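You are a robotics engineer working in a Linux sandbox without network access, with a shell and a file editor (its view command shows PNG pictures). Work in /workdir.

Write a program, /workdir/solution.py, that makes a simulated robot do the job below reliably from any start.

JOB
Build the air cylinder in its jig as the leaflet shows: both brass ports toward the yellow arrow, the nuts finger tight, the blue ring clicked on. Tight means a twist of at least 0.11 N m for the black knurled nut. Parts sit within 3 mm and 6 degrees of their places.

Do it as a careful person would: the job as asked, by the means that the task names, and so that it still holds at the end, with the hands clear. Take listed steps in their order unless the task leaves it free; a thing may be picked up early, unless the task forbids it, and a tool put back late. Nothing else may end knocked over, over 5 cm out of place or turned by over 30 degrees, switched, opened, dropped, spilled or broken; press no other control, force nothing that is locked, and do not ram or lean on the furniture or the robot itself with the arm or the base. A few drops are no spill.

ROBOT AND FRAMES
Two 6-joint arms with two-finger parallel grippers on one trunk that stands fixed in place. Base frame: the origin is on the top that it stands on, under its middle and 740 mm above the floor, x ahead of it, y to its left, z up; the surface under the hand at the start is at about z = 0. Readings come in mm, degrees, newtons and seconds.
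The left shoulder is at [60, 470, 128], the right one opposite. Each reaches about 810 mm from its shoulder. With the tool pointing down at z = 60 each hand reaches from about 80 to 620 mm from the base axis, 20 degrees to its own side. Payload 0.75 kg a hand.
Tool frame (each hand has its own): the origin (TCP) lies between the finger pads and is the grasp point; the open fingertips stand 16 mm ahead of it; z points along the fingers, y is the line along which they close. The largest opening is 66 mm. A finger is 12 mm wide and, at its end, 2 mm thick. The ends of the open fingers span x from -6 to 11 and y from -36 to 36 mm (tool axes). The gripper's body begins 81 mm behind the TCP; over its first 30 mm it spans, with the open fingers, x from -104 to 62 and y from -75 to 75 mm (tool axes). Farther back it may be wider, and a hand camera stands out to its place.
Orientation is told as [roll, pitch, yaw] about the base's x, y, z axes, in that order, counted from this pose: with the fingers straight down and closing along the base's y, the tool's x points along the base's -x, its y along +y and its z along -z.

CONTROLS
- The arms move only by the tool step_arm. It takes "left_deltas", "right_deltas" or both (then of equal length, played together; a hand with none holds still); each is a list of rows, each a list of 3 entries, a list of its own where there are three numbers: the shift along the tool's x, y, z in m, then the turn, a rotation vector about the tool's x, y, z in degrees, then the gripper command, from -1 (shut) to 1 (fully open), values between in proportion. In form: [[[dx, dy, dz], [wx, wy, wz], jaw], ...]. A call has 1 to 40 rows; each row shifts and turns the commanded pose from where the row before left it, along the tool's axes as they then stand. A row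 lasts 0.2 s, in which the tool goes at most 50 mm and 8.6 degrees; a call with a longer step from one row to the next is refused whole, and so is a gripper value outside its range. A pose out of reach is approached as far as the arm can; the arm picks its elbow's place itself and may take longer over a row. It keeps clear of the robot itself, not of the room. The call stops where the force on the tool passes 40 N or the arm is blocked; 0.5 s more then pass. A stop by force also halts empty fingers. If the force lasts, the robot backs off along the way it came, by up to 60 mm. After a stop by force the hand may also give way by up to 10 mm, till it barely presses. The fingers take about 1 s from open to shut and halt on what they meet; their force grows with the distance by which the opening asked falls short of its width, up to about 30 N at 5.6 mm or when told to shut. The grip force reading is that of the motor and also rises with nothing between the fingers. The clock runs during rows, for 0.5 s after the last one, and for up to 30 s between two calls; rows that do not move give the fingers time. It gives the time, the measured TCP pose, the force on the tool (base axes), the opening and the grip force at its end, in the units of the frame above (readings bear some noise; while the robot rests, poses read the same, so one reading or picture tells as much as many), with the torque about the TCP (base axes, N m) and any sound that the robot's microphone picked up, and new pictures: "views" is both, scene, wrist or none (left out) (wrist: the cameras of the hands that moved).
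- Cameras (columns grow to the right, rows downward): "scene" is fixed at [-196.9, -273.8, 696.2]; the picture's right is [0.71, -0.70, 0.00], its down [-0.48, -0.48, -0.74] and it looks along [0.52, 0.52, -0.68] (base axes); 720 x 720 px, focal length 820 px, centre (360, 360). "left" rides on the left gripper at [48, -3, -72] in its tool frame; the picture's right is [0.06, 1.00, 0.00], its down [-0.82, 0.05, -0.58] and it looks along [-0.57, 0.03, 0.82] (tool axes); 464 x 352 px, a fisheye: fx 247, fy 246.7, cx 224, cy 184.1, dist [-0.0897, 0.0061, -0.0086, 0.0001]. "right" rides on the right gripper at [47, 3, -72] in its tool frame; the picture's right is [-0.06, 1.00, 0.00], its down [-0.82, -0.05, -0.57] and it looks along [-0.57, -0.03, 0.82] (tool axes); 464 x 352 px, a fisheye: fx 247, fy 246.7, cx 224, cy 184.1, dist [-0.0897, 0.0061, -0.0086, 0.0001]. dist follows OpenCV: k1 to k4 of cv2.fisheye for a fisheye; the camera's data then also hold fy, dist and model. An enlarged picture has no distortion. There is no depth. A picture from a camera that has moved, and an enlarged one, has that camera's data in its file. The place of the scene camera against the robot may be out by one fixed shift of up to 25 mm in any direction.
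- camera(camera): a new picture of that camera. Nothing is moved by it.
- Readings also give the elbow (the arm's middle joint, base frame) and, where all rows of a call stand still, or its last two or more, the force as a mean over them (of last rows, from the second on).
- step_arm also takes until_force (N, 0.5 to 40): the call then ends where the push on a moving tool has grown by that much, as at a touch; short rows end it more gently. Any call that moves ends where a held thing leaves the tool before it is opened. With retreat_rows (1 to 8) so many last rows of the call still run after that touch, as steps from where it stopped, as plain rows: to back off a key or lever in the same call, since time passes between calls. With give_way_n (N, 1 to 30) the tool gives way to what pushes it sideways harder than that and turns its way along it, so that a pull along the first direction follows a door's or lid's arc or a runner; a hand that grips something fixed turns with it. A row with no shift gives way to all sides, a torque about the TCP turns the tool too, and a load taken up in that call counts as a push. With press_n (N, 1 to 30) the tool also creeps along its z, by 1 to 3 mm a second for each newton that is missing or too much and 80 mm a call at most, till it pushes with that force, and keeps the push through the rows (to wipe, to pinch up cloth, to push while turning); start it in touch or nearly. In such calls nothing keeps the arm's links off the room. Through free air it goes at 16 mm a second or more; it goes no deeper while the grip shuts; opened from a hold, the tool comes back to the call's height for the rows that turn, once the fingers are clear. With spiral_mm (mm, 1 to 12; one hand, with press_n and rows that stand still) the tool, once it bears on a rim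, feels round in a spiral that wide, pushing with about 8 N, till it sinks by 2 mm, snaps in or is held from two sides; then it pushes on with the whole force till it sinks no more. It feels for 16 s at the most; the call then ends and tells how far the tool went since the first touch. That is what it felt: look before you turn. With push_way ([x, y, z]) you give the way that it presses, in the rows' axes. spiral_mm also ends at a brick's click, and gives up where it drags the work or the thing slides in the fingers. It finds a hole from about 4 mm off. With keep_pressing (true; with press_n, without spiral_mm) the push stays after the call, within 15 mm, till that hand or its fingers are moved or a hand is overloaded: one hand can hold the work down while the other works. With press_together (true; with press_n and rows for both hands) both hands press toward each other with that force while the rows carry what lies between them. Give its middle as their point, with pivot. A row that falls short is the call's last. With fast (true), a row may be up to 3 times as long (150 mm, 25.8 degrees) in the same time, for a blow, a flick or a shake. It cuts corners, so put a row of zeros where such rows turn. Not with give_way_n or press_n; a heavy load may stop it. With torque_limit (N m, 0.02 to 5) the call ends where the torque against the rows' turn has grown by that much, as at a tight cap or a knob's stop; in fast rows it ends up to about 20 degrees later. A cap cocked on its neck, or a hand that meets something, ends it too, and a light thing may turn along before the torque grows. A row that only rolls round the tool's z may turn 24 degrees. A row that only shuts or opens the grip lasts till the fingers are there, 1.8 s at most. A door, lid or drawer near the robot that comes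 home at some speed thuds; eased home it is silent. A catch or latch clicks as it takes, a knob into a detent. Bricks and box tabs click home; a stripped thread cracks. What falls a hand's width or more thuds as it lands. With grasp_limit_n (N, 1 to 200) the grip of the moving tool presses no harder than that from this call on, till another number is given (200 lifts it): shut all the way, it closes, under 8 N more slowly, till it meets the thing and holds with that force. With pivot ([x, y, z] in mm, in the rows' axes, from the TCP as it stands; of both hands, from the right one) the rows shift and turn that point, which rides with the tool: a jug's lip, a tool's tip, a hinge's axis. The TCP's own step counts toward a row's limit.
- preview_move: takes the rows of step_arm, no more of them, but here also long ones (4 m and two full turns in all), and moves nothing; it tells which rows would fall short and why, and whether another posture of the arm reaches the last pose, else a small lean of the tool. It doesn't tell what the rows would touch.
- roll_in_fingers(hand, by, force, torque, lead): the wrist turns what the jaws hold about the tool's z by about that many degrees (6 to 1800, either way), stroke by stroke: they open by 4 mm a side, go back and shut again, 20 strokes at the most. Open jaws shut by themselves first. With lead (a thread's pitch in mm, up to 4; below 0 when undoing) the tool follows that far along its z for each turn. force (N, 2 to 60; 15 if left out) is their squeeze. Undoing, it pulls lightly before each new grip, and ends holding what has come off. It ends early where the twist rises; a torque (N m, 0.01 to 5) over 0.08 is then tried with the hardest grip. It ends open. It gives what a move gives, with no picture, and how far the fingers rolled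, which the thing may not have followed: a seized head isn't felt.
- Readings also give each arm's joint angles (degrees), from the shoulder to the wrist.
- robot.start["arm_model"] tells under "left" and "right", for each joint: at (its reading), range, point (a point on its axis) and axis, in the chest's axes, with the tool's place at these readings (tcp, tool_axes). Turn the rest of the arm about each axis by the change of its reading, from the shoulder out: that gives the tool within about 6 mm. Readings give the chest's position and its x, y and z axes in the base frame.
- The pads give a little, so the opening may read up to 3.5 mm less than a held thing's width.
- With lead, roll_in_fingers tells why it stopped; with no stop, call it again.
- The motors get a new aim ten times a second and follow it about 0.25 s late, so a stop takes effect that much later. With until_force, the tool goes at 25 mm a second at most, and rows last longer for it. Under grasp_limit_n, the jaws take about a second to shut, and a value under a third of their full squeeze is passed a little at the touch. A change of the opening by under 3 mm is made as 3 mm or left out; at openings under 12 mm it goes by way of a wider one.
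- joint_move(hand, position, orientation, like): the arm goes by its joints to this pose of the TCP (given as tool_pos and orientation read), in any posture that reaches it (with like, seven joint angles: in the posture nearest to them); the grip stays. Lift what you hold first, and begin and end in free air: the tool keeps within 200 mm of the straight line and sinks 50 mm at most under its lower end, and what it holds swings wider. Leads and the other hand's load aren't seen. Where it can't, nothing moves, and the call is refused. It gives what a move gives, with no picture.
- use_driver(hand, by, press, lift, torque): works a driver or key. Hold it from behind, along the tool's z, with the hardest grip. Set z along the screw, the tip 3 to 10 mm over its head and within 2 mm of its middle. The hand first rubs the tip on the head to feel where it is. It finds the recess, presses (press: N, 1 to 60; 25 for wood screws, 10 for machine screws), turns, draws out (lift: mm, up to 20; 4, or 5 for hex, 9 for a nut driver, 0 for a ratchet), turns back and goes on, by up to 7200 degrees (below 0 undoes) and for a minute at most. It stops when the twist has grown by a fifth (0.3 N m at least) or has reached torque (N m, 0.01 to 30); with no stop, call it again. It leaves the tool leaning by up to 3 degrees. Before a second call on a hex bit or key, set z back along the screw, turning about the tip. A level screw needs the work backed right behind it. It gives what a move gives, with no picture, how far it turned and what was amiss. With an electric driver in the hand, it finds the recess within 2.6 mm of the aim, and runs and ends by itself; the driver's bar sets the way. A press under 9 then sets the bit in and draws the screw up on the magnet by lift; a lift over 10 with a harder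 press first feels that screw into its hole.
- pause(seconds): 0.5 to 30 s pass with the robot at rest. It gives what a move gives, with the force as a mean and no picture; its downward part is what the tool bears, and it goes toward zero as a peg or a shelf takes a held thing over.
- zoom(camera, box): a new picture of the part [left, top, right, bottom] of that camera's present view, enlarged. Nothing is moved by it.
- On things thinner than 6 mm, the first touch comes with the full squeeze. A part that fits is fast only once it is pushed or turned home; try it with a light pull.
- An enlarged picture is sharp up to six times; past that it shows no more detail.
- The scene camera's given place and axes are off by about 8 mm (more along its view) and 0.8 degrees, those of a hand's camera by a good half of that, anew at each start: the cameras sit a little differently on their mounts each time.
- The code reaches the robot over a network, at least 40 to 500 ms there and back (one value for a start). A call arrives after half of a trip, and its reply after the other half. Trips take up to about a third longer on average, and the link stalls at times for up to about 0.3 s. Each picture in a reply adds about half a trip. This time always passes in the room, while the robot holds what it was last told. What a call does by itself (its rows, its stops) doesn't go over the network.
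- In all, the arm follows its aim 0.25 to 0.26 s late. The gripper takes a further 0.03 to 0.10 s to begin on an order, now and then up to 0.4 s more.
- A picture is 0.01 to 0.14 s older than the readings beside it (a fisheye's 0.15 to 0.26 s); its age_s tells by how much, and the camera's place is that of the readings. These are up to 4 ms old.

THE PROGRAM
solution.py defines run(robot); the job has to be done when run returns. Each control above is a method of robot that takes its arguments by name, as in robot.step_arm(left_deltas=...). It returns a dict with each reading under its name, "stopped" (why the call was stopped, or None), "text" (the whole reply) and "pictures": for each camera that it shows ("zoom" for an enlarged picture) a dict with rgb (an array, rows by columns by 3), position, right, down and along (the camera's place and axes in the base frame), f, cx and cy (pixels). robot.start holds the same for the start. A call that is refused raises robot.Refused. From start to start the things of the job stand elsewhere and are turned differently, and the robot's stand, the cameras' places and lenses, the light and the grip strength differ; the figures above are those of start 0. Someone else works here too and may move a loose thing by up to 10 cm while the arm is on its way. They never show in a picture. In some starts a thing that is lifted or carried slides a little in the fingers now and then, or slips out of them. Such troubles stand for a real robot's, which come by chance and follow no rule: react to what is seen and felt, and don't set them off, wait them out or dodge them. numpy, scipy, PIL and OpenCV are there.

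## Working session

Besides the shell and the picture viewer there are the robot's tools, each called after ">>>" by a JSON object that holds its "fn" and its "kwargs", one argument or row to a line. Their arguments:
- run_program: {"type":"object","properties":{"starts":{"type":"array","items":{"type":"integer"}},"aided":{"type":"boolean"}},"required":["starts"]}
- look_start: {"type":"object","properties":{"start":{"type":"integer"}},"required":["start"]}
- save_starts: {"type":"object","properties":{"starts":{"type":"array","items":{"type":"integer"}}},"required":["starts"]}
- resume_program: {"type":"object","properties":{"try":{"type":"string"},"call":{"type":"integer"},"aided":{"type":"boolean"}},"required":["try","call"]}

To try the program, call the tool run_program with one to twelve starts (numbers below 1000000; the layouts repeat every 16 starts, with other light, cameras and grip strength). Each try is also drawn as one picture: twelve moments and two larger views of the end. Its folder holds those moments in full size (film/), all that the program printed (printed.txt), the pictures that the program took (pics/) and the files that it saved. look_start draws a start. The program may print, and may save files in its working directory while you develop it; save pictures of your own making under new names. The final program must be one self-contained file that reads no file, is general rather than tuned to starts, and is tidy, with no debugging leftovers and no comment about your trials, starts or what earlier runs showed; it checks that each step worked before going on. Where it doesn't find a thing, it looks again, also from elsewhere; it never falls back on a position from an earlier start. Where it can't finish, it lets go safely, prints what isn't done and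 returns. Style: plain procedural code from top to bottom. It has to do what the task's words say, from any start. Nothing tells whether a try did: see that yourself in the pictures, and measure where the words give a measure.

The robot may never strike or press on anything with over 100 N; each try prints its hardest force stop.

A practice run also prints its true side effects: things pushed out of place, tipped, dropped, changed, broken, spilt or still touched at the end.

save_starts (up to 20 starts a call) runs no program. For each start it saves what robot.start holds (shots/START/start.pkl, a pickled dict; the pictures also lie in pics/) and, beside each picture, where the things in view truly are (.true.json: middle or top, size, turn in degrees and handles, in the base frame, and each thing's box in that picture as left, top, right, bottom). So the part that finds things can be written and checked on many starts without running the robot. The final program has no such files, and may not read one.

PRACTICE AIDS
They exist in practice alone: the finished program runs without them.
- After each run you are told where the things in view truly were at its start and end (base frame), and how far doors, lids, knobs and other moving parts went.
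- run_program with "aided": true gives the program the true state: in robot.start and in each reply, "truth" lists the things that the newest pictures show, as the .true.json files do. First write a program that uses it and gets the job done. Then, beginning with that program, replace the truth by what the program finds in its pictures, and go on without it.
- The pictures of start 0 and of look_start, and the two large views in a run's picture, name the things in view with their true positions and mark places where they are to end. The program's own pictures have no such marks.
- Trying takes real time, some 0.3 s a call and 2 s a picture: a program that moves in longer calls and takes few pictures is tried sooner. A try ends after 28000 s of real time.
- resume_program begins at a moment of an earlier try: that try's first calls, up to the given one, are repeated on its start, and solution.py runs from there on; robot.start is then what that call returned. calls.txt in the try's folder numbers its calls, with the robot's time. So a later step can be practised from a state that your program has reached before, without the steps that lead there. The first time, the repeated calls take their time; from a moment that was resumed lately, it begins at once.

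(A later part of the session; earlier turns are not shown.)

```bash
cd /workdir; cat src/a_base.py src/b_shapes.py
```

```text
"""Builds the tie-rod air cylinder in its jig.

Lengths are in mm and angles in radians unless a name or a remark says otherwise. A pose is a
4 x 4 matrix. A part's frame has its origin in the middle of its foot and its port toward -x.
"""
import itertools
import pickle  #dev
import time  #dev

import cv2
import numpy as np
from scipy.spatial import ConvexHull
from scipy.spatial.transform import Rotation

DEG = np.pi / 180
HANDS = ("left", "right")
CORNERS = ((1, 1), (-1, 1), (-1, -1), (1, -1))
inv = np.linalg.inv
norm = np.linalg.norm


class Trouble(Exception):
    """A step did not work out."""


# ---------------------------------------------------------------- poses

def turn(axis, angle):
    """The pose that turns by angle about the x (0), y (1) or z (2) axis."""
    pose = np.eye(4)
    i, j = (axis + 1) % 3, (axis + 2) % 3
    pose[i, i] = pose[j, j] = np.cos(angle)
    pose[j, i] = np.sin(angle)
    pose[i, j] = -pose[j, i]
    return pose


def at(x=0.0, y=0.0, z=0.0, yaw=0.0):
    pose = turn(2, yaw)
    pose[:3, 3] = x, y, z
    return pose


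def nudge(step):
    """The pose given by a shift and a rotation vector."""
    pose = at(*step[:3])
    pose[:3, :3] = cv2.Rodrigues(np.array(step[3:], float))[0]
    return pose


def rotvec(matrix):
    axis = np.array([matrix[2, 1] - matrix[1, 2], matrix[0, 2] - matrix[2, 0], matrix[1, 0] - matrix[0, 1]])
    size = np.sqrt(axis @ axis) + 1e-15
    return axis * np.arctan2(size, matrix[0, 0] + matrix[1, 1] + matrix[2, 2] - 1) / size


def offset(pose, origin):
    """Shift and rotation vector that lead from origin to pose, along the base's axes."""
    return np.concatenate([pose[:3, 3] - origin[:3, 3], rotvec(pose[:3, :3] @ origin[:3, :3].T)])


def carry(pose, points):
    return np.asarray(points, float) @ pose[:3, :3].T + pose[:3, 3]


def yaw_of(pose):
    return np.arctan2(pose[1, 0], pose[0, 0])


def tilt_of(pose):
    return np.arccos(np.clip(pose[2, 2], -1, 1))


def wrap(angle):
    return (angle + np.pi) % (2 * np.pi) - np.pi


def apart(a, b):
    """The level distance between two poses."""
    return norm(a[:2, 3] - b[:2, 3])


def raised(pose, height):
    return at(z=height) @ pose


DOWN = turn(1, np.pi)


# ---------------------------------------------------------------- arm kinematics

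SHOULDER = {"left": np.array([60, 470, 128.1]), "right": np.array([60, -470, 128.1])}
MIRROR = {"left": np.array([-1, 1, 1, -1, 1, -1]), "right": np.ones(6)}
ELBOW_OUT, UPPER_ARM, FOREARM, WRIST_TO_TCP = 59.55, 300.0, 300.0, 199.9
JOINT_LOW = np.array([-170, -95, 22, -120, 15, -170]) * DEG
JOINT_HIGH = np.array([170, 66, 170, 120, 121, 170]) * DEG

# What the readings miss: joint offsets, the shoulder's place and lean, the sag of three joints
# and the camera's seat on the gripper. FLAW_SIZE is how large each usually is.
FLAW_SIZE = np.r_[np.array([1, 1, 1, 2.5, 2.5, 2.5]) * DEG, 8, 8, 8, np.array([.3, .3, .5, .5, .3]) * DEG,
                  4, 4, 4, np.full(3, .4 * DEG)]
USUAL_SAG = np.array([-.7, -.35, 0]) * DEG

ARM = {}    # for each hand: joints, commanded pose, jaws, calibration and load
WORLD = {}  # the jig's pose, the parts, and where the wall, the leaflet and low clutter are


def forward(hand, q):
    return (at(*SHOULDER[hand], q[0]) @ turn(1, q[1]) @ at(ELBOW_OUT, 0, UPPER_ARM) @ turn(1, q[2])
            @ at(0, 0, FOREARM, q[3]) @ turn(1, q[4]) @ at(0, 0, WRIST_TO_TCP, q[5]))


def inverse(hand, pose):
    """The elbow-up joints for a pose as it would be read, or None if it is too far."""
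    wrist = pose[:3, 3] - WRIST_TO_TCP * pose[:3, 2] - SHOULDER[hand]
    upper, crook = np.hypot(ELBOW_OUT, UPPER_ARM), np.arctan2(ELBOW_OUT, UPPER_ARM)
    cosine = (wrist @ wrist - upper ** 2 - FOREARM ** 2) / (2 * upper * FOREARM)
    if abs(cosine) > 1:
        return None
    bend = np.arccos(cosine)
    waist = np.arctan2(wrist[1], wrist[0])
    shoulder = (np.arctan2(np.hypot(*wrist[:2]), wrist[2]) - crook
                - np.arctan2(FOREARM * np.sin(bend), upper + FOREARM * cosine))
    rest = (turn(2, waist) @ turn(1, shoulder + bend + crook))[:3, :3].T @ pose[:3, :3]
    return np.array([waist, shoulder, bend + crook, np.arctan2(rest[1, 2], rest[0, 2]),
                     np.arccos(np.clip(rest[2, 2], -1, 1)), np.arctan2(rest[2, 1], -rest[2, 0])])


def own_weight(q):
    """How much of the arm's weight each joint bears, as a share of the most it ever does."""
    fore, tool = np.sin(q[1] + q[2]), np.sin(q[1] + q[2] + q[4])
    return np.array([0, .6 * np.sin(q[1] + .2) + .4 * fore + .1 * tool, fore + .25 * tool, 0, tool, 0])


def joint_error(q, flaws):
    """How far the joints truly stand from their readings q."""
    error = flaws[:6].copy()
    error[[1, 2, 4]] += (flaws[11:14] + USUAL_SAG) * (own_weight(q)[[1, 2, 4]] - [.7, 1, 0])
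    return error


def stand_error(hand, flaws):
    return nudge([*(SHOULDER[hand] + flaws[6:9]), *flaws[9:11], 0]) @ at(*-SHOULDER[hand])


def true_pose(hand, q, flaws=None):
    """Where the tool truly is when the joints read q."""
    flaws = ARM[hand]["flaws"] if flaws is None else flaws
    return stand_error(hand, flaws) @ forward(hand, q + joint_error(q, flaws))


def joints_for(hand, pose):
    """The joint readings at which the tool truly is at pose, or None if it is out of reach."""
    flaws = ARM[hand]["flaws"]
    q = bent = inverse(hand, inv(stand_error(hand, flaws)) @ pose)
    if bent is None:
        return None
    for _ in range(3):
        q = bent - joint_error(q, flaws)
    behind = SHOULDER[hand][1] + UPPER_ARM * np.sin(q[0]) * np.sin(q[1])
    return q if (q > JOINT_LOW).all() and (q < JOINT_HIGH).all() and behind < WORLD["wall"] else None


def camera_seat(hand, flaws=None):
    """The pose of a hand's camera in its tool frame."""
    flaws = ARM[hand]["flaws"] if flaws is None else flaws
    return at(*flaws[14:17]) @ ARM[hand]["seat"] @ nudge([0, 0, 0, *flaws[17:20]])


def tool_pose(hand):
    return true_pose(hand, ARM[hand]["q"])


def read_pose(reply, hand):
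    pose = at(*reply[hand + "_tool_pos"])
    pose[:3, :3] = Rotation.from_euler("xyz", reply[hand + "_orientation"], degrees=True).as_matrix()
    return pose @ DOWN


def read_joints(reply, hand):
    """The joint angles, sharpened with the reading of the tool's pose."""
    q = np.delete(reply[hand + "_joint angles"], 2) * MIRROR[hand] * DEG
    pose = forward(hand, q)
    slopes = np.array([offset(forward(hand, q + 1e-5 * unit), pose) / 1e-5 for unit in np.eye(6)]).T
    trust = 1 / np.r_[np.full(3, .12), np.full(3, .045 * DEG)]
    rows = np.vstack([slopes * trust[:, None], np.eye(6) / (.04 * DEG)])
    misses = np.r_[offset(read_pose(reply, hand), pose) * trust, np.zeros(6)]
    return q + np.linalg.lstsq(rows, misses, rcond=None)[0]
# ---------------------------------------------------------------- shapes
# A shape has edges (rows of a point and its tangent), upright tubes whose outline depends on the
# view (x, y, radius, foot, top), and solids that hide what lies behind them: convex blocks (rows
# of planes) and upright rounds (x, y, bore radius, radius, foot, top).

ROD_OUT, ROD_TOP = 22.0, 120.0
PLATE_TOP, CAP_THICK, SPIGOT, BARREL_LONG, PISTON_LONG = 10.0, 24.0, 5.0, 64.0, 123.0
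NUT_TALL = 16.0


def line(start, end, count):
    start, way = np.array(start, float), np.subtract(end, start, dtype=float)
    return np.c_[start + (np.arange(count)[:, None] + .5) / count * way, np.tile(way / norm(way), (count, 1))]


def circle(radius, z, count, x=0.0, y=0.0):
    angle = (np.arange(count) + .5) * 2 * np.pi / count
    cos, sin = np.cos(angle), np.sin(angle)
    return np.c_[x + radius * cos, y + radius * sin, np.full(count, z), -sin, cos, np.zeros(count)]


def outline(corners, count):
    return np.vstack([line(a, b, count) for a, b in zip(corners, corners[1:] + corners[:1])])


def moved(pose, edges):
    return np.c_[carry(pose, edges[:, :3]), edges[:, 3:] @ pose[:3, :3].T]


def fourfold(*edges):
    return np.vstack([moved(turn(2, k * np.pi / 2), np.vstack(edges)) for k in range(4)])


def hull(points):
    return np.unique(ConvexHull(points).equations.round(6), axis=0)


def box(xs, ys, zs):
    return hull(list(itertools.product(xs, ys, zs)))


def shape(edges, tubes=(), blocks=(), rounds=()):
    return {"edges": np.vstack(edges), "tubes": list(tubes), "blocks": list(blocks), "rounds": list(rounds)}


def cap_outline(z):
    return fourfold(line([28.9, -22, z], [28.9, 22, z], 16), circle(6.9, z, 16, 22, 22)[:4])


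def cap_block(foot):
    rim = fourfold(circle(7, 0, 8, 22, 22)[:2], line([29, -44, 0], [29, 44, 0], 2))[:, :2]
    return hull([[x, y, z] for x, y in rim for z in (foot, foot + CAP_THICK)])


def finger_shape(gap):
    edges, blocks = [], []
    for side in (1, -1):
        def point(x, y, z):
            return [x, side * (gap / 2 + y - .1), z]
        edges += [line(point(9.57, 0, 16), point(-.44, 0, 16), 10),
                  line(point(-.44, 0, 16), point(-10.76, 2.86, -14), 20),
                  line(point(9.57, 1.62, 16), point(13.3, 11, -4), 20)]
        blocks.append(hull([point(x, y, 17) for x in (-1.5, 10.5) for y in (0, 3)]
                           + [point(x, y, -64) for x in (-29, 27) for y in (3, 44)]))
    return shape(edges, blocks=blocks)


RODS = [(a * ROD_OUT, b * ROD_OUT) for a, b in CORNERS]
PLATE = np.array([55.4, 59.4])
BOLTS = [(a * 44.95, b * 48.95) for a, b in CORNERS]
SHAPES = {
    "jig": shape(
        [outline([[*(PLATE * corner), PLATE_TOP] for corner in CORNERS], 24),
         outline([[-39.7, 0, PLATE_TOP], [-54, 12.3, PLATE_TOP], [-54, -12.3, PLATE_TOP]], 8),
         fourfold(outline([[35 + 3.58 * a, 16.1 * b, 17.8] for a, b in CORNERS], 6),
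                  line([29.45, -16, 15.6], [29.45, 16, 15.6], 6)),
         *[circle(8.75, 11.6, 18, x, y) for x, y in BOLTS]],
        blocks=[box((-PLATE[0], PLATE[0]), (-PLATE[1], PLATE[1]), (0, PLATE_TOP))],
        rounds=[(x, y, 0, 6.5, 0, 17) for x, y in BOLTS]),
    "end cap": shape(
        [cap_outline(23.6), cap_outline(0), circle(17.8, 29, 36), circle(19.7, 27, 36),
         *[circle(2.05, ROD_TOP, 8, x, y) for x, y in RODS]],
        tubes=[(x, y, 2.92, CAP_THICK, ROD_TOP - 3) for x, y in RODS],
        blocks=[cap_block(0)],
        rounds=[(0, 0, 0, 19.7, 0, 27)] + [(x, y, 0, 3, 0, ROD_TOP - 1.5) for x, y in RODS]),
    "barrel": shape(
        [circle(22.9, BARREL_LONG - .2, 48), circle(20.4, BARREL_LONG - .2, 48), circle(23, 0, 36)],
        tubes=[(0, 0, 23, 0, BARREL_LONG)],
        rounds=[(0, 0, 20.2, 23, 0, BARREL_LONG)]),
    "piston": shape(
        [circle(18.9, 16.8, 36), circle(7.98, 16.8, 14), circle(4.9, PISTON_LONG, 16),
         *[circle(19.65, z, 24) for z in (2, 4.6, 11.1, 13.7)]],
        tubes=[(0, 0, 19.65, 1, 16), (0, 0, 7.98, 17, 96), (0, 0, 5.5, 109, PISTON_LONG - 2)],
        rounds=[(0, 0, 0, 19.65, 0, 16), (0, 0, 0, 8, 0, 101), (0, 0, 0, 5.5, 0, PISTON_LONG - 1)]),
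    "front cap": shape(
        [cap_outline(28.8), cap_outline(SPIGOT), circle(13.8, 32, 28), circle(8.45, 32, 22),
         *[circle(3.46, 29, 12, x, y) for x, y in RODS]],
        blocks=[cap_block(SPIGOT)],
        rounds=[(0, 0, 0, 13.8, 0, 32)]),
    "ring": shape(
        [circle(13, 0, 30), circle(13, 8.2, 30), circle(11, 9, 16), circle(8.2, 11, 26), circle(8.25, .1, 20)],
        tubes=[(0, 0, 13, 0, 8.2)],
        rounds=[(0, 0, 8.2, 13, 0, 8.2), (0, 0, 8.2, 9.2, 0, 10.9)]),
    "nut": shape(
        [circle(7.9, 15.8, 28), circle(7.9, 3.4, 28), circle(6.5, 0, 20), circle(3.35, NUT_TALL, 16)],
        tubes=[(0, 0, 7.9, 3.4, NUT_TALL)],
        rounds=[(0, 0, 0, 7.9, 3.4, NUT_TALL), (0, 0, 0, 6.5, 0, NUT_TALL)]),
}
TALL = {kind: solid["edges"][:, 2].max() for kind, solid in SHAPES.items()}
WIDE = {kind: norm(solid["edges"][:, :2], axis=1).max() for kind, solid in SHAPES.items()}


def hidden(points, eye, solid):
    """Which points a shape hides from the eye; all are given in the shape's frame."""
    skin = .35
    ray = eye - points
    ray /= norm(ray, axis=1)[:, None]
    ray[np.abs(ray) < 1e-9] = 1e-9
    hit = np.zeros(len(points), bool)
    for planes in solid["blocks"]:
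        closing = ray @ planes[:, :3].T + 1e-12
        reach = -(points @ planes[:, :3].T + planes[:, 3] + skin) / closing
        hit |= np.where(closing < 0, reach, 0).max(1).clip(0) < np.where(closing > 0, reach, np.inf).min(1)
    level = (ray[:, :2] ** 2).sum(1)
    for x, y, bore, radius, foot, top in solid["rounds"]:
        ends = (np.array([[foot + skin], [top - skin]]) - points[:, 2]) / ray[:, 2]
        beside = points[:, :2] - [x, y]
        nearest = -(beside * ray[:, :2]).sum(1) / level
        miss = (beside ** 2).sum(1) / level - nearest ** 2
        half = np.sqrt(((radius - skin) ** 2 / level - miss).clip(0))
        enter, leave = np.maximum(ends.min(0), nearest - half).clip(0), np.minimum(ends.max(0), nearest + half)
        inner = np.sqrt(((bore + skin) ** 2 / level - miss).clip(0)) if bore else -np.inf
        hit |= (enter < leave) & ((enter < nearest - inner) | (leave > nearest + inner))
    return hit


def seen_edges(solid, pose, eye, others=()):
    """The edges of a shape, in its frame, that the eye can see past the other (shape, pose) pairs."""
    local = carry(inv(pose), eye)
    edges = [solid["edges"]]
    for x, y, radius, foot, top in solid["tubes"]:
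        toward = np.arctan2(local[1] - y, local[0] - x)
        half = np.arccos(min(1, radius / (np.hypot(local[0] - x, local[1] - y) + 1e-9)))
        for angle in (toward + half, toward - half):
            side = [x + radius * np.cos(angle), y + radius * np.sin(angle)]
            edges.append(line(side + [foot], side + [top], int(3 + (top - foot) / 6)))
    edges = np.vstack(edges)
    edges = edges[~hidden(edges[:, :3], local, solid)]
    for other, place in others:
        back = inv(place)
        edges = edges[~hidden(carry(back @ pose, edges[:, :3]), carry(back, eye), other)]
    return edges
```

```bash
cd /workdir; cat src/c_vision.py
```

```text
# ---------------------------------------------------------------- pictures

def camera_pose(data):
    pose = at(*data["position"])
    pose[:3, :3] = Rotation.from_matrix(np.array([data["right"], data["down"], data["along"]]).T).as_matrix()
    return pose


def enlarge(robot, hand, left, top, right, bottom):
    """An enlarged picture of a part of a hand camera's view, with the arm's state at that time."""
    lens = ARM[hand]["lens"]
    height, width = lens["rgb"].shape[:2]
    left, top = int(np.clip(left, 0, width - 24)), int(np.clip(top, 0, height - 24))
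    window = [left, top, int(np.clip(right, left + 24, width)), int(np.clip(bottom, top + 24, height))]
    data = robot.zoom(camera=hand, box=window)["pictures"]["zoom"]
    picture = {"hand": hand, "q": ARM[hand]["q"], "gap": ARM[hand]["gap"], "rgb": np.asarray(data["rgb"]),
               "f": data["f"], "centre": np.array([data["cx"], data["cy"]]) - .5}
    SHOTS.append({k: v for k, v in picture.items()} | {"t": DEV.get("t"), "flaws": ARM[hand]["flaws"], "tag": DEV.get("tag")})  #dev
    picture["id"] = len(SHOTS) - 1  #dev
    picture["log"] = cv2.GaussianBlur(np.log(picture["rgb"].astype(np.float32) + 20), (0, 0), .7)
    return locate(picture)


def locate(picture):
    """Works out the places of a picture's camera and fingers with the present calibration."""
    tool = true_pose(picture["hand"], picture["q"])
    picture["camera"] = tool @ camera_seat(picture["hand"])
    picture["eye"] = picture["camera"][:3, 3]
    picture["tool"] = tool
    picture["fingers"] = (finger_shape(picture["gap"]), tool)
    return picture


def photograph(robot, hand, points):
    """An enlarged picture that just holds these points."""
    lens = ARM[hand]["lens"]
    local = carry(inv(tool_pose(hand) @ camera_seat(hand)), points)
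    flat = (local[:, :2] / local[:, 2:].clip(1)).clip(-1.3, 1.3)
    middle, half = (flat.min(0) + flat.max(0)) / 2, max(np.ptp(flat, axis=0).max() / 2, .155)
    matrix = np.array([[lens["f"], 0, lens["cx"]], [0, lens["fy"], lens["cy"]], [0, 0, 1]])
    cross = middle + half * np.array([[[-1, 0], [0, -1], [1, 0], [0, 1]]])
    pixels = cv2.fisheye.distortPoints(cross, matrix, np.array(lens["dist"], float))[0]
    window = np.array([pixels[0, 0], pixels[1, 1], pixels[2, 0], pixels[3, 1]])
    for _ in range(4):
        corners = np.array([[[window[i], window[j]] for i in (0, 2) for j in (1, 3)]])
        shown = cv2.fisheye.undistortPoints(corners, matrix, np.array(lens["dist"], float))[0]
        excess = np.r_[shown.min(0) - middle + half, shown.max(0) - middle - half].clip(-.3, .3)
        window -= .4 * lens["f"] * np.r_[excess[:2].clip(max=0), excess[2:].clip(min=0)] / (1 + middle @ middle)
    return enlarge(robot, hand, *window)


def around(pose, radius, foot, top):
    """Points that enclose an upright round."""
    return carry(pose, np.vstack([circle(radius, z, 8)[:, :3] for z in (foot, top)]))


def project(picture, points):
    local = (points - picture["eye"]) @ picture["camera"][:3, :3]
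    return local[..., :2] / local[..., 2:].clip(1) * picture["f"] + picture["centre"]


def inside(picture, pixels, border=3):
    return ((pixels > border) & (pixels < np.array(picture["rgb"].shape[1::-1]) - 1 - border)).all(-1)


def sample(image, pixels):
    """An image's values at a table of pixels."""
    return cv2.remap(image, pixels.astype(np.float32), None, cv2.INTER_LINEAR, borderMode=cv2.BORDER_REPLICATE)


def log_colours(rgb):
    """Each pixel's brightness, and its red and blue against its green, as logarithms."""
    red, green, blue = np.log(cv2.GaussianBlur(np.asarray(rgb, np.float32), (0, 0), 1) + 4).transpose(2, 0, 1)
    return green, red - green, blue - green


def top_tint(rgb):
    """The red and blue of the green top as this camera shows it."""
    light, red, blue = log_colours(rgb)
    likely = (red + blue < -.2) & (red < 0) & (blue < 0) & (light > 3.6)
    return np.median(red[likely]), np.median(blue[likely])


def colours(picture):
    """Masks of the top's green and of blue, yellow and dark things in a picture."""
    if "colours" not in picture:
        light, red, blue = log_colours(picture["rgb"])
        red, blue = red - ARM[picture["hand"]]["tint"][0], blue - ARM[picture["hand"]]["tint"][1]
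        green = (np.abs(red + blue) < .19) & (np.abs(red - blue) < .19)
        light = light - (np.median(light[green]) if green.mean() > .1 else 4.6)
        picture["colours"] = {
            "green": green & (light > -1.3) & (light < .55),
            "bare": green & (np.abs(light) < .55),
            "blue": (blue > .3) & (blue - red > .36),
            "yellow": (red - blue > .45) & (red > .25) & (light > -.9),
            "dark": (light < -.1) & (np.abs(red - blue) < .22) & (red + blue > .15) | (light < -1.3)}
    return picture["colours"]


def shows(picture, colour, points):
    """For each point, whether the picture has that colour there."""
    pixels = project(picture, np.asarray(points, float))
    within = inside(picture, pixels)
    index = np.where(within[..., None], pixels, 0).round().astype(int)
    return colours(picture)[colour][index[..., 1], index[..., 0]] & within


def in_view(picture, points, others=()):
    """For each point, whether it is in the picture and not behind the fingers or the other shapes."""
    seen = inside(picture, project(picture, points))
    for solid, pose in (picture["fingers"], *others):
        back = inv(pose)
        seen[seen] = ~hidden(carry(back, points[seen]), carry(back, picture["eye"]), solid)
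    return seen


# ---------------------------------------------------------------- fitting shapes to pictures

def edge_normals(picture, edges):
    """Where edges fall in a picture, and which way is across them."""
    pixels = project(picture, edges[:, :3])
    along = project(picture, edges[:, :3] + .05 * edges[:, 3:]) - pixels
    return pixels, along[:, ::-1] * [1, -1] / (norm(along, axis=1)[:, None] + 1e-9)


def nearest_edges(picture, pixels, normals, reach):
    """How far along each normal the likeliest edge of the picture lies, and how clear it is."""
    steps = np.arange(-reach - 1, reach + 1.01, .5)
    ladder = pixels[:, None] + steps[:, None] * normals[:, None]
    aside = normals[:, None, ::-1] * [1, -1]
    profile = sum(sample(picture["log"], ladder + k * aside) for k in (-1.5, 0, 1.5)) / 3
    slope = norm(profile[:, 2:] - profile[:, :-2], axis=2)
    before, peak, after, steps = slope[:, :-2], slope[:, 1:-1], slope[:, 2:], steps[2:-2]
    merit = ((peak >= before) & (peak > after) & (peak > .04)) * np.sqrt(peak) * np.exp(-1.2 * (steps / reach) ** 2)
    best = np.arange(len(pixels)), merit.argmax(1)
    fine = .25 * (before[best] - after[best]) / np.minimum(before[best] - 2 * peak[best] + after[best], -1e-9)
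    return steps[best[1]] + fine.clip(-.5, .5), np.minimum(peak[best] / .15, 1) * (merit[best] > 0)


def fit(solid, pose, pictures, doubt, others=(), reach=2.5, pivot=np.eye(4)):
    """Moves a shape from pose till its edges lie on those of the pictures.

    doubt is how far the pose may be off, along and about the axes of pivot (a pose in the shape's
    frame); reach is how far an edge is sought at first. Gives the pose, the share of the edges in
    view that were found, and the pose's covariance.
    """
    first, doubt, back = pose, np.maximum(doubt, 1e-6), inv(pivot)
    for span in np.geomspace(reach, .25, 10):
        weights = np.diag(1 / doubt ** 2)
        pull = -weights @ offset(inv(first @ pivot) @ pose @ pivot, np.eye(4))
        found = []
        for picture in pictures:
            edges = seen_edges(solid, pose, picture["eye"], (picture["fingers"], *others))
            edges = edges[inside(picture, project(picture, carry(pose, edges[:, :3])))]
            if len(edges) < 6:
                continue
            pixels, normals = edge_normals(picture, moved(pose, edges))
            scale = picture["f"] / np.median(carry(inv(picture["camera"]) @ pose, edges[:, :3])[:, 2])
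            width = max(2.0, round(span * scale))
            miss, clear = nearest_edges(picture, pixels, normals, width)
            nudged = [carry(pose @ pivot @ nudge(1e-4 * unit) @ back, edges[:, :3]) for unit in np.eye(6)]
            slopes = ((project(picture, np.array(nudged)) - pixels) * normals).sum(2).T / 1e-4
            trust = clear / (1 + (miss / (.4 * width)) ** 2) / width ** 2
            weights += slopes.T @ (slopes * trust[:, None])
            pull += slopes.T @ (trust * miss)
            found += list((clear > 0) & (np.abs(miss) < max(1, .25 * scale)))
            picture["marks"] = (pixels, (clear > 0) & (np.abs(miss) < max(1, .25 * scale)))  #dev
        pose = pose @ pivot @ nudge(np.linalg.solve(weights, pull)) @ back
    dev_marks(pictures)  #dev
    return pose, sum(found) / max(len(found), 25), inv(weights)


def doubts(level, height, tilt, yaw):
    """A pose's doubt from sizes in mm and degrees."""
    return np.array([level, level, height, tilt * DEG, tilt * DEG, yaw * DEG])


def edge_maps(picture, blur):
    """For eight directions, how much like an edge across that direction each pixel looks."""
    if ("edges", blur) not in picture:
        soft = cv2.GaussianBlur(picture["log"], (0, 0), blur)
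        dx, dy = cv2.Sobel(soft, -1, 1, 0, scale=blur / 8), cv2.Sobel(soft, -1, 0, 1, scale=blur / 8)
        xx, xy, yy = (cv2.transform(product, np.ones((1, 3))) for product in (dx * dx, dx * dy, dy * dy))
        slopes = np.array([np.sqrt(np.abs(xx * c * c + 2 * xy * c * s + yy * s * s))
                           for c, s in circle(1, 0, 16)[:8, :2].astype(np.float32)])
        maps = (slopes - np.roll(slopes, 4, axis=0)) / (slopes.max(0) + .04)
        picture["edges", blur] = np.pad(maps[:, 1:-1, 1:-1], ((0, 0), (1, 1), (1, 1))).astype(np.float16)
    return picture["edges", blur]


def likeness(solid, pose, shifts, picture, step, others=()):
    """For each shift of pose (step mm apart), how well a shape's edges match and how many are in view."""
    middle = at(*shifts.mean(0)) @ pose
    edges = seen_edges(solid, middle, picture["eye"], (picture["fingers"], *others))
    if len(edges) < 12:
        return np.zeros(len(shifts)), np.zeros(len(shifts))
    normals = edge_normals(picture, moved(middle, edges))[1]
    facing = np.floor(np.arctan2(normals[:, 1], normals[:, 0]) / np.pi * 8).astype(np.int32) % 8
    scale = picture["f"] / norm(middle[:3, 3] - picture["eye"])
    maps = edge_maps(picture, float(np.clip(round(.4 * step * scale), 1, 5)))
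    local = carry(inv(picture["camera"]) @ pose, edges[:, :3]).astype(np.float32)
    aside = (shifts @ picture["camera"][:3, :3]).astype(np.float32)
    x, y, z = (aside[:, [k]] + local[:, k] for k in range(3))
    zoom, (height, width) = np.float32(picture["f"]) / z.clip(1), maps.shape[1:]
    column = (x * zoom + np.float32(picture["centre"][0] + .5)).clip(0, width - 1).astype(np.int32)
    row = (y * zoom + np.float32(picture["centre"][1] + .5)).clip(0, height - 1).astype(np.int32)
    merits = maps.take((facing * height + row) * width + column)
    return merits.sum(1, dtype=np.float32), np.count_nonzero(merits, axis=1)


def grid(*axes):
    return np.array(np.meshgrid(*axes, indexing="ij"), float).reshape(len(axes), -1).T


def likeliest(solid, poses, shifts, picture, step, others):
    """The one of the poses, with the one of the shifts (step mm apart), that looks most like the picture."""
    total, count = np.swapaxes([likeness(solid, pose, shifts, picture, step, others) for pose in poses], 0, 1)
    merits = total / np.maximum(count, .6 * count.max() + 1)
    which, where = np.unravel_index(merits.argmax(), merits.shape)
    return at(*shifts[where]) @ poses[which]


def seek(solid, pose, picture, level, height=0.0, yaws=(0,), others=()):
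    """The pose within so many mm, and turned by one of yaws (degrees), that looks most like the picture."""
    step = max(level / 8, .6)
    across = np.arange(-level, level + .01, step)
    shifts = grid(across, across, np.linspace(-height, height, 2 * int(np.ceil(height / step / 3)) + 1))
    return likeliest(solid, [pose @ turn(2, yaw * DEG) for yaw in yaws], shifts, picture, step, others)
```

```bash
cd /workdir; cat src/d_motion.py src/e_calibrate.py src/f_room.py
```

```text
# ---------------------------------------------------------------- moving the arms
# Each joint is a spring that droops under the arm's weight and sticks until its command leads it by
# about SLACK. Commands are therefore worked out joint by joint: a moving joint is led by its slack,
# and a brief shiver centres it.

STIFFNESS = np.array([43, 265, 227, 10.4, 37, 10.4])    # N m a radian
DROOP = np.array([0, 1.5, .6, 0, 0, 0]) * DEG
SLACK = np.array([.26, .62, .5, .22, .17, .22]) * DEG
SHIVER = np.outer((1.5, -1.5, 1.4, -1.4, 1.2, -1.2, .7, 0), SLACK)
WIDEST = 66.0


def take_readings(reply, anew=()):
    """Notes a reply's readings; the hands in anew are now commanded to where they stand."""
    DEV["t"] = reply["time"]  #dev
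    DEV["reply"] = reply  #dev
    for hand in HANDS:
        arm = ARM[hand]
        arm["q"], arm["gap"] = read_joints(reply, hand), reply[hand + "_finger_gap"]
        arm["push"], arm["torque"] = reply[hand + "_contact_force"][2], reply[hand + "_torque"][2]
        if hand in anew:
            arm["command"] = forward(hand, arm["q"])


def wake(robot):
    DEV["live"] = hasattr(robot, "zoom")  #dev
    WORLD.update(jig=None, wall=555.0, leaflet=np.full(len(TABLE_Y), 420.0), parts=[],
                 clutter=np.full((len(TABLE_X), len(TABLE_Y)), 100.0))
    for hand in HANDS:
        lens = robot.start["pictures"][hand]
        seat = inv(read_pose(robot.start, hand)) @ camera_pose(lens)
        seat[:3, 3] = 47.5, -3 if hand == "left" else 3, -72
        ARM[hand] = {"seat": seat, "flaws": np.zeros(len(FLAW_SIZE)), "opening": WIDEST, "held": None,
                     "bias": np.zeros(6), "lead": np.zeros(6), "aim": read_joints(robot.start, hand),
                     "lens": lens, "tint": top_tint(lens["rgb"])}
    take_readings(robot.start)
    for hand in HANDS:
        ARM[hand]["command"] = order(hand, ARM[hand]["q"])


def order(hand, q, extra=0.0):
    """The pose to command for the joints to come to q."""
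    return forward(hand, q - DROOP * own_weight(q) + ARM[hand]["bias"] + extra)


def command(robot, hand, poses, openings=None):
    """Plays commanded poses, one a row, with an opening for each or with the present one."""
    arm, rows = ARM[hand], []
    for pose, opening in zip(poses, openings or itertools.repeat(arm["opening"])):
        step = offset(inv(arm["command"]) @ pose, np.eye(4)).round(9)
        most = 8.4 * DEG if step[:5].any() else 23.9 * DEG
        parts = int(max(norm(step[:3]) / 48, norm(step[3:]) / most)) + 1
        for k in range(parts):
            shift = nudge(step * k / parts)[:3, :3].T @ step[:3] / parts
            rows.append([(shift / 1000).tolist(), (step[3:] / parts / DEG).tolist(), 2 * opening / WIDEST - 1])
        arm["command"], arm["opening"] = pose, opening
    for first in range(0, len(rows), 40):
        reply = robot.step_arm(**{hand + "_deltas": rows[first:first + 40]})
        take_readings(reply, [hand] if reply["stopped"] else [])
        dev_call(hand, reply, {})  #dev
        if reply["stopped"]:
            arm["lead"], arm["aim"] = np.zeros(6), arm["q"]
            raise Trouble(f"the {hand} hand was {reply['stopped']}")
        if arm["held"] and arm["gap"] < arm["held"]["gap"] - 6.5:
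            raise Trouble(f"the {arm['held']['kind']} has left the fingers")


def way_to(hand, goal, pace, first=None):
    """Joint angles on the straight way to a true pose, pace mm or a like turn apart."""
    first, last = ARM[hand]["q"] if first is None else first, joints_for(hand, goal)
    if last is None:
        raise Trouble(f"the {hand} hand cannot reach that far")
    start, end = true_pose(hand, first)[:3, 3], goal[:3, 3]
    spin = (last - first)[5] - (last - first)[0]
    count = int(max(norm(end - start) / pace, np.abs(np.r_[last - first, spin]).max() / (8 * DEG))) + 1
    joints = []
    for share in np.arange(1, count) / count:
        plain = first + share * (last - first)
        pose = true_pose(hand, plain)
        pose[:3, 3] = start + share * (end - start)
        q = joints_for(hand, pose)
        joints.append(plain if q is None else q)
    return joints + [last]


def follow(robot, hand, joints, ending=SHIVER):
    """Leads the arm through a list of joint angles, and ends with rows of offsets from the last."""
    arm, poses = ARM[hand], []
    last, lead = arm["q"], arm["lead"]
    for q in joints:
        lead = (lead + (q - last) / (.25 * DEG)).clip(-1, 1)
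        poses.append(order(hand, q, lead * SLACK))
        last = q
    arm["lead"], arm["aim"] = lead * (ending is not SHIVER), last
    command(robot, hand, poses + [order(hand, last, extra) for extra in ending])


def glide(robot, hand, goal, pace=8.0):
    """Moves the tool straight to a true pose."""
    follow(robot, hand, way_to(hand, goal, pace))


def settle(robot, hand, goal, level, height=1.5, tip=(0, 0, 16), tries=7):
    """Corrects the command till the point tip of the tool is that near its goal."""
    arm, wanted = ARM[hand], joints_for(hand, goal)
    if wanted is None:
        raise Trouble(f"the {hand} hand cannot reach that far")
    for attempt in range(tries):
        miss = carry(tool_pose(hand), tip) - carry(goal, tip)
        lean = norm(offset(tool_pose(hand), goal)[3:])
        ease = 1 + .1 * attempt
        if norm(miss[:2]) < level * ease and abs(miss[2]) < height * ease and lean < DEG:
            break
        gain = 0 if arm["lead"].any() else .9 if attempt < 2 else .55
        arm["bias"] = (arm["bias"] + gain * (arm["aim"] - arm["q"])).clip(-4 * DEG, 4 * DEG)
        arm["lead"], arm["aim"] = np.zeros(6), wanted
        command(robot, hand, [order(hand, wanted, extra) for extra in SHIVER])
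    dev_print("   settle", hand, attempt, (carry(tool_pose(hand), tip) - carry(goal, tip)).round(2), round(lean / DEG, 2))  #dev


def press(robot, hand, goal, force, tip):
    """Lowers the tool toward a true pose and bears straight down on its point tip with about that force.

    The joints that bear no load shiver meanwhile, so that a chamfer can guide the tool.
    Gives the height at which the point has come to rest.
    """
    joints = way_to(hand, goal, 3)
    heights = [carry(forward(hand, joints[-1] + 1e-5 * unit), tip)[2] for unit in np.eye(7, 6)]
    levers = (heights[6] - np.array(heights[:6])) / 1e-5 / 1000
    bearing = np.abs(levers) > .1
    forces = np.r_[np.linspace(0, force, int(force / 3) + 2)[1:], np.full(len(SHIVER) - 2, force)]
    shivers = np.resize(SHIVER[:2], (len(forces), 6))
    shivers[-3:] = SHIVER[-3:]
    ending = np.outer(forces, levers / STIFFNESS) + np.where(bearing, np.sign(levers) * SLACK, shivers)
    follow(robot, hand, joints, ending)
    dev_print("   press", force, "F", DEV["reply"][hand + "_contact_force"], (carry(tool_pose(hand), tip) - carry(goal, tip)).round(2))  #dev
    return carry(tool_pose(hand), tip)[2]


def relax(robot, hand):
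    """Takes the push off whatever the hand bears on."""
    arm = ARM[hand]
    arm["lead"], arm["aim"] = np.zeros(6), arm["q"]
    command(robot, hand, [order(hand, arm["q"])])


def set_jaws(robot, hand, opening):
    command(robot, hand, [ARM[hand]["command"]] * 2, [opening] * 2)
# ---------------------------------------------------------------- calibrating the arms on the jig

TABLE_X, TABLE_Y = np.arange(15, 630, 3), np.arange(-345, 540, 3)
TABLE = grid(TABLE_X, TABLE_Y, [0])

WALL_BESIDE_JIG = 570   # how far to the left of the jig the upper arm may lean
SIGHTS = []     # hand, joints, whether the jig or the fingers were seen, their pose in the camera, weights


def note_sight(picture, fixed, pose, spread):
    play = doubts(.35, .35, .12, .12) if fixed else doubts(.1, .3, .2, .2)
    trust = np.linalg.cholesky(inv(spread + np.diag(play ** 2))).T
    SIGHTS.append((picture["hand"], picture["q"], fixed, inv(picture["camera"]) @ pose, trust))


def sight_miss(sight, flaws, jig):
    hand, q, fixed, seen, trust = sight
    expected = inv(true_pose(hand, q, flaws)) @ at(*jig[:2], 0, jig[2]) if fixed else np.eye(4)
    return trust @ offset(inv(camera_seat(hand, flaws) @ seen) @ expected, np.eye(4))


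def calibrate():
    """Finds the flaws of both arms and the jig's place that explain all sights best."""
    size = len(FLAW_SIZE)
    values = np.r_[ARM["left"]["flaws"], ARM["right"]["flaws"], WORLD["jig"][:2, 3], yaw_of(WORLD["jig"])]
    prior = 1 / np.r_[FLAW_SIZE, FLAW_SIZE, 1e4, 1e4, 1e2] ** 2
    for _ in range(3):
        weights, pull = np.diag(prior), -prior * values
        DEV["calib"] = []  #dev
        for sight in SIGHTS:
            index = np.r_[np.arange(size) + size * HANDS.index(sight[0]), -3, -2, -1]
            miss = sight_miss(sight, *np.split(values[index], [size]))
            slopes = np.array([sight_miss(sight, *np.split(values[index] + 1e-6 * unit, [size])) - miss
                               for unit in np.eye(size + 3)]).T / 1e-6
            trust = 1 / np.sqrt(1 + miss @ miss / 50)
            weights[np.ix_(index, index)] += trust * slopes.T @ slopes
            pull[index] -= trust * slopes.T @ miss
            DEV["calib"].append(miss)  #dev
        values = values + np.linalg.solve(weights, pull)
    ARM["left"]["flaws"], ARM["right"]["flaws"] = values[:size], values[size:-3]
    WORLD["jig"] = at(*values[-3:-1], 0, values[-1])


def sight_jig(picture, guess, doubt):
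    """Measures the jig in a picture, up to doubt mm from guess; gives its pose, or None."""
    jig = SHAPES["jig"]
    pose = seek(jig, guess, picture, doubt, doubt / 2, np.array([-1, 0, 1]) * doubt / 8)
    pose = seek(jig, pose, picture, 5, 6, (-2, 0, 2))
    pose, share, spread = fit(jig, pose, [picture], doubts(20, 20, 6, 6), reach=5)
    pose, share, spread = fit(jig, pose, [picture], doubts(20, 20, 6, 6), reach=2)
    arrow = shows(picture, "yellow", carry(pose, [[-50, 0, PLATE_TOP], [50, 0, PLATE_TOP]]))
    dev_print("   jig", picture["hand"], picture["id"], round(share, 2), arrow, offset(pose, guess)[:3].round(1), (offset(pose, guess)[3:] / DEG).round(1))  #dev
    if share < .6 or arrow[1] or np.sqrt(np.diag(spread)[3:]).max() > .6 * DEG:
        return None
    note_sight(picture, True, pose, spread)
    return pose


def blue_plates(picture):
    """Rough poses of the blue plates with a yellow arrow that a picture shows."""
    points = TABLE + [0, 0, PLATE_TOP]
    blue = shows(picture, "blue", points).reshape(len(TABLE_X), -1)
    cover = cv2.blur(blue.astype(np.float32), (39, 39)).ravel()
    yellow = points[shows(picture, "yellow", points)]
    poses = []
    while cover.max() > .4:
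        middle = points[cover.argmax()]
        cover[norm(points - middle, axis=1) < 120] = 0
        arrow = yellow[np.abs(norm(yellow - middle, axis=1) - 50) < 18]
        if len(arrow) > 5:
            away = middle - np.median(arrow, axis=0)
            poses.append(at(*middle[:2], 0, np.arctan2(away[1], away[0])))
    return poses


def jig_picture(robot, hand, pose, margin):
    return photograph(robot, hand, carry(pose, [[*((PLATE + margin) * corner), PLATE_TOP] for corner in CORNERS]))


def find_jig(robot, hand, picture):
    for guess in blue_plates(picture):
        close = jig_picture(robot, hand, guess, 20)
        guess = seek(SHAPES["jig"], guess, close, 20, 0, range(-18, 19, 6))
        pose = sight_jig(close, guess, 15)
        if pose is not None:
            WORLD.update(jig=at(*pose[:2, 3], 0, yaw_of(pose)), wall=pose[1, 3] + WALL_BESIDE_JIG)
            return calibrate()


def measure_jig(robot, hand):
    """Adds a sight of the jig from where the hand stands."""
    known = sum(sight[0] == hand for sight in SIGHTS)
    doubt = 40 if known == 0 else 20 if known < 4 else 8
    if sight_jig(jig_picture(robot, hand, WORLD["jig"], .7 * doubt), WORLD["jig"], doubt) is not None:
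        calibrate()


def measure_fingers(robot, hand, gap):
    """Adds a sight of the hand's own fingers."""
    set_jaws(robot, hand, gap)
    tool = tool_pose(hand)
    picture = photograph(robot, hand, carry(tool, grid([-10, 14], [-gap / 2 - 12, gap / 2 + 12], [-10, 18])))
    fingers = dict(picture["fingers"][0], blocks=[])
    picture["fingers"] = (fingers, tool)
    pose = seek(fingers, tool, picture, 5, 10)
    pose, share, spread = fit(fingers, pose, [picture], doubts(5, 5, .5, .5), reach=1.5)
    dev_print("   fingers", hand, round(share, 2), offset(inv(tool) @ pose, np.eye(4))[:3].round(1))  #dev
    if share > .6:
        note_sight(picture, False, pose, spread)
        calibrate()
# ---------------------------------------------------------------- keeping clear

ROOM = {"blocks": [], "rounds": [(0, 0, 0, 52, 0, 115), (-5, 0, 0, 30, 0, 2000)]
        + [(*SHOULDER[hand][:2], 0, radius, 0, top) for hand in HANDS for radius, top in ((114, 22), (76, 190))]}
LEAFLET_LEAN, LEAFLET_TOP, CLUTTER_TOP = .33, 275, 24
PARK = {"left": at(280, 430, 240, -np.pi / 2) @ DOWN, "right": at(260, -400, 240, np.pi / 2) @ DOWN}


def finger_points(gap):
    """Points on the fingers, in the tool frame."""
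    points = []
    for up in np.r_[0:40:4, 40:95:8]:
        flare = min(up, 63)
        across = np.linspace(-1 - .35 * flare, 10 + .25 * flare, 4 + flare // 8)
        points += [[x, side * (gap / 2 + y), 16 - up] for x in across for side in (1, -1)
                   for y in (.09 * up, min(1.8 + .47 * up, 28))]
    return np.array(points)


BODY = np.vstack([grid(np.linspace(-26, 26, 6), np.linspace(-76, 76, 16), [-78]),
                  grid(np.linspace(32, 62, 4), [-10, 0, 10], [-66]),
                  grid(np.linspace(-112, -35, 8), np.linspace(-24, 24, 5), [-96, -140]),
                  *[circle(45, z, 10)[:, :3] for z in (-160, -230)]])


def distance(points, solid):
    """How far the points stay from a shape, taken to reach down to the top; all in the shape's frame."""
    gaps = [np.maximum(np.hypot(points[:, 0] - x, points[:, 1] - y) - radius, points[:, 2] - top).min()
            for x, y, _, radius, _, top in solid["rounds"]]
    for planes in solid["blocks"]:
        planes = planes[planes[:, 2] > -.9]
        gaps.append((points @ planes[:, :3].T + planes[:, 3]).max(1).min())
    return min(gaps)


def standing(but=None):
    """The jig and the parts that no hand holds, as (shape, pose) pairs."""
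    parts = [part for part in WORLD["parts"] if part is not but and part["state"] in ("loose", "fitted")]
    jig = [] if WORLD["jig"] is None else [(SHAPES["jig"], WORLD["jig"])]
    return jig + [(SHAPES[part["kind"]], part["pose"]) for part in parts]


def clearance(points, things):
    """How far the points stay from the room, the leaflet, low clutter and the (shape, pose) pairs."""
    gaps = [distance(points, ROOM)]
    beyond = np.interp(points[:, 1], TABLE_Y, WORLD["leaflet"]) + LEAFLET_LEAN * points[:, 2] - points[:, 0]
    gaps.append(np.maximum(beyond, points[:, 2] - LEAFLET_TOP).min())
    low = points[points[:, 2] < CLUTTER_TOP + 20]
    if len(low):
        cells = ((low[:, :2] - TABLE[0, :2]) / 3).round().clip(0, [len(TABLE_X) - 1, len(TABLE_Y) - 1]).astype(int)
        gaps.append(np.maximum(WORLD["clutter"][cells[:, 0], cells[:, 1]], low[:, 2] - CLUTTER_TOP).min())
    middle, size = points[:, :2].mean(0), np.ptp(points[:, :2], axis=0).max()
    for solid, pose in things:
        if norm(pose[:2, 3] - middle) < size + 140:
            gaps.append(distance(carry(inv(pose), points), solid))
    return min(gaps)


def hand_points(hand):
    """Points on a gripper and on what it holds, in the tool frame."""
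    points = [finger_points(ARM[hand]["gap"]), BODY]
    if ARM[hand]["held"]:
        part = ARM[hand]["held"]
        points.append(carry(part["in hand"], SHAPES[part["kind"]]["edges"][:, :3]))
    return np.vstack(points)


def highest(hand, pose, height):
    """The joints for pose, raised as near to that height as the arm gets."""
    for lift in np.arange(max(height - pose[2, 3], 0), -10, -10).clip(0):
        q = joints_for(hand, raised(pose, lift))
        if q is not None:
            return q


def level_routes(hand, goal, pace):
    """Lists of poses that lead to a goal: straight, turning last, turning first, and round about."""
    start = tool_pose(hand)
    middle = (start[:2, 3] + goal[:2, 3]) / 2
    stations = [(None, goal), (goal[:2, 3], start), (start[:2, 3], goal)]
    for spot, like in stations + list(itertools.product((middle + [90, 0], middle + [0, 90], middle - [0, 90]),
                                                        (start, goal))):
        station = like if spot is None else at(*(spot - like[:2, 3])) @ like
        if joints_for(hand, station) is not None:
            joints = [ARM[hand]["q"]] + way_to(hand, station, pace)
            yield [true_pose(hand, q) for q in joints + ([] if spot is None else way_to(hand, goal, pace, joints[-1]))]


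def travel(robot, hand, goal, pace=40.0, margin=22.0):
    """Goes up, across and down to a true pose, high enough to clear all that is known.

    An empty hand also stays above the tallest loose part, which may have been moved.
    """
    start, points, things = tool_pose(hand), hand_points(hand), standing()
    lowest = min(start[2, 3], goal[2, 3])
    if not ARM[hand]["held"]:
        lowest = max([lowest] + [TALL[part["kind"]] + 35 for part in WORLD["parts"] if part["state"] != "fitted"])
    if joints_for(hand, goal) is None:
        raise Trouble(f"the {hand} hand cannot reach that far")
    ends = min(clearance(carry(pose, points), []) for pose in (start, goal))
    routes = []
    for level in level_routes(hand, goal, pace):
        for height in np.arange(lowest, lowest + 260, 15):
            joints = [q for q in (highest(hand, pose, height) for pose in level) if q is not None]
            room = min(clearance(carry(true_pose(hand, q), points), things) for q in joints)
            routes.append((min(room, margin) - height / 100 - len(joints) / 10, room, joints))
            if room >= margin:
                break
        if max(route[1] for route in routes) >= min(12, ends - 1):
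            break
    _, room, joints = max(routes, key=lambda route: route[0])
    dev_print("   travel", hand, goal[:3, 3].round(), "top", true_pose(hand, joints[len(joints) // 2])[2, 3].round(), "room", round(room, 1), "routes", len(routes))  #dev
    if room < min(0, ends - 1):
        raise Trouble(f"the {hand} hand has no free way")
    first, last = true_pose(hand, joints[0]), true_pose(hand, joints[-1])
    up = way_to(hand, first, pace / 2) if first[2, 3] > start[2, 3] + 3 else []
    down = way_to(hand, goal, pace / 2, joints[-1]) if last[2, 3] > goal[2, 3] + 3 else []
    follow(robot, hand, up + up[-1:] + joints[1:] + joints[-1:] + down)


def park(robot, hand):
    if norm(tool_pose(hand)[:3, 3] - PARK[hand][:3, 3]) > 40:
        travel(robot, hand, PARK[hand])


def make_way(robot, hand):
    """Takes the other hand out of the way."""
    park(robot, HANDS[1 - HANDS.index(hand)])


def unbend(robot, hand):
    """Leads an arm away from the straight elbow. It folds the right way only while the wrist sinks."""
    arm = ARM[hand]
    for _ in range(5):
        if arm["q"][2] > 35 * DEG:
            return
        bend = max(17 * DEG - arm["q"][2], 0)
        lift = max(185 + 270 * bend - tool_pose(hand)[2, 3], 0) / 540
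        top = arm["q"] - [0, lift, 0, 0, 0, 0]
        follow(robot, hand, [*np.linspace(arm["q"], top, 4), *np.linspace(top, top + [0, 0, bend, 0, 0, 0], 6)], ())
        dev_print("unbend", (arm["q"] / DEG).round(1), tool_pose(hand)[:3, 3].round())  #dev
        if arm["q"][2] > 14 * DEG:
            follow(robot, hand, np.linspace(arm["q"], arm["q"] + np.array([0, -22, 32, 0, -10, 0]) * DEG, 9), ())
            dev_print("unbend", (arm["q"] / DEG).round(1), tool_pose(hand)[:3, 3].round())  #dev
    raise Trouble(f"the {hand} elbow does not bend")


def vantage(hand, target, distance, roll=0.0, lean=0.0, bearing=0.0):
    """A tool pose that looks at a point, leaning outward as far as the reach calls for.

    roll and bearing (degrees) count from the direction in which the arm stretches; lean (degrees)
    tips the tool toward that bearing.
    """
    outward = np.arctan2(*(target - SHOULDER[hand])[1::-1])
    for more in (0, 10, 20, 30, 40, -10, -20):
        pose = (at(*target, outward) @ turn(1, -more * DEG) @ turn(2, bearing * DEG) @ turn(1, -lean * DEG)
                @ turn(2, (roll - bearing) * DEG) @ DOWN @ at(15, 0, -distance))
        if joints_for(hand, pose) is not None and pose[2, 3] > 170 and clearance(carry(pose, BODY), []) > 25:
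            return pose
```

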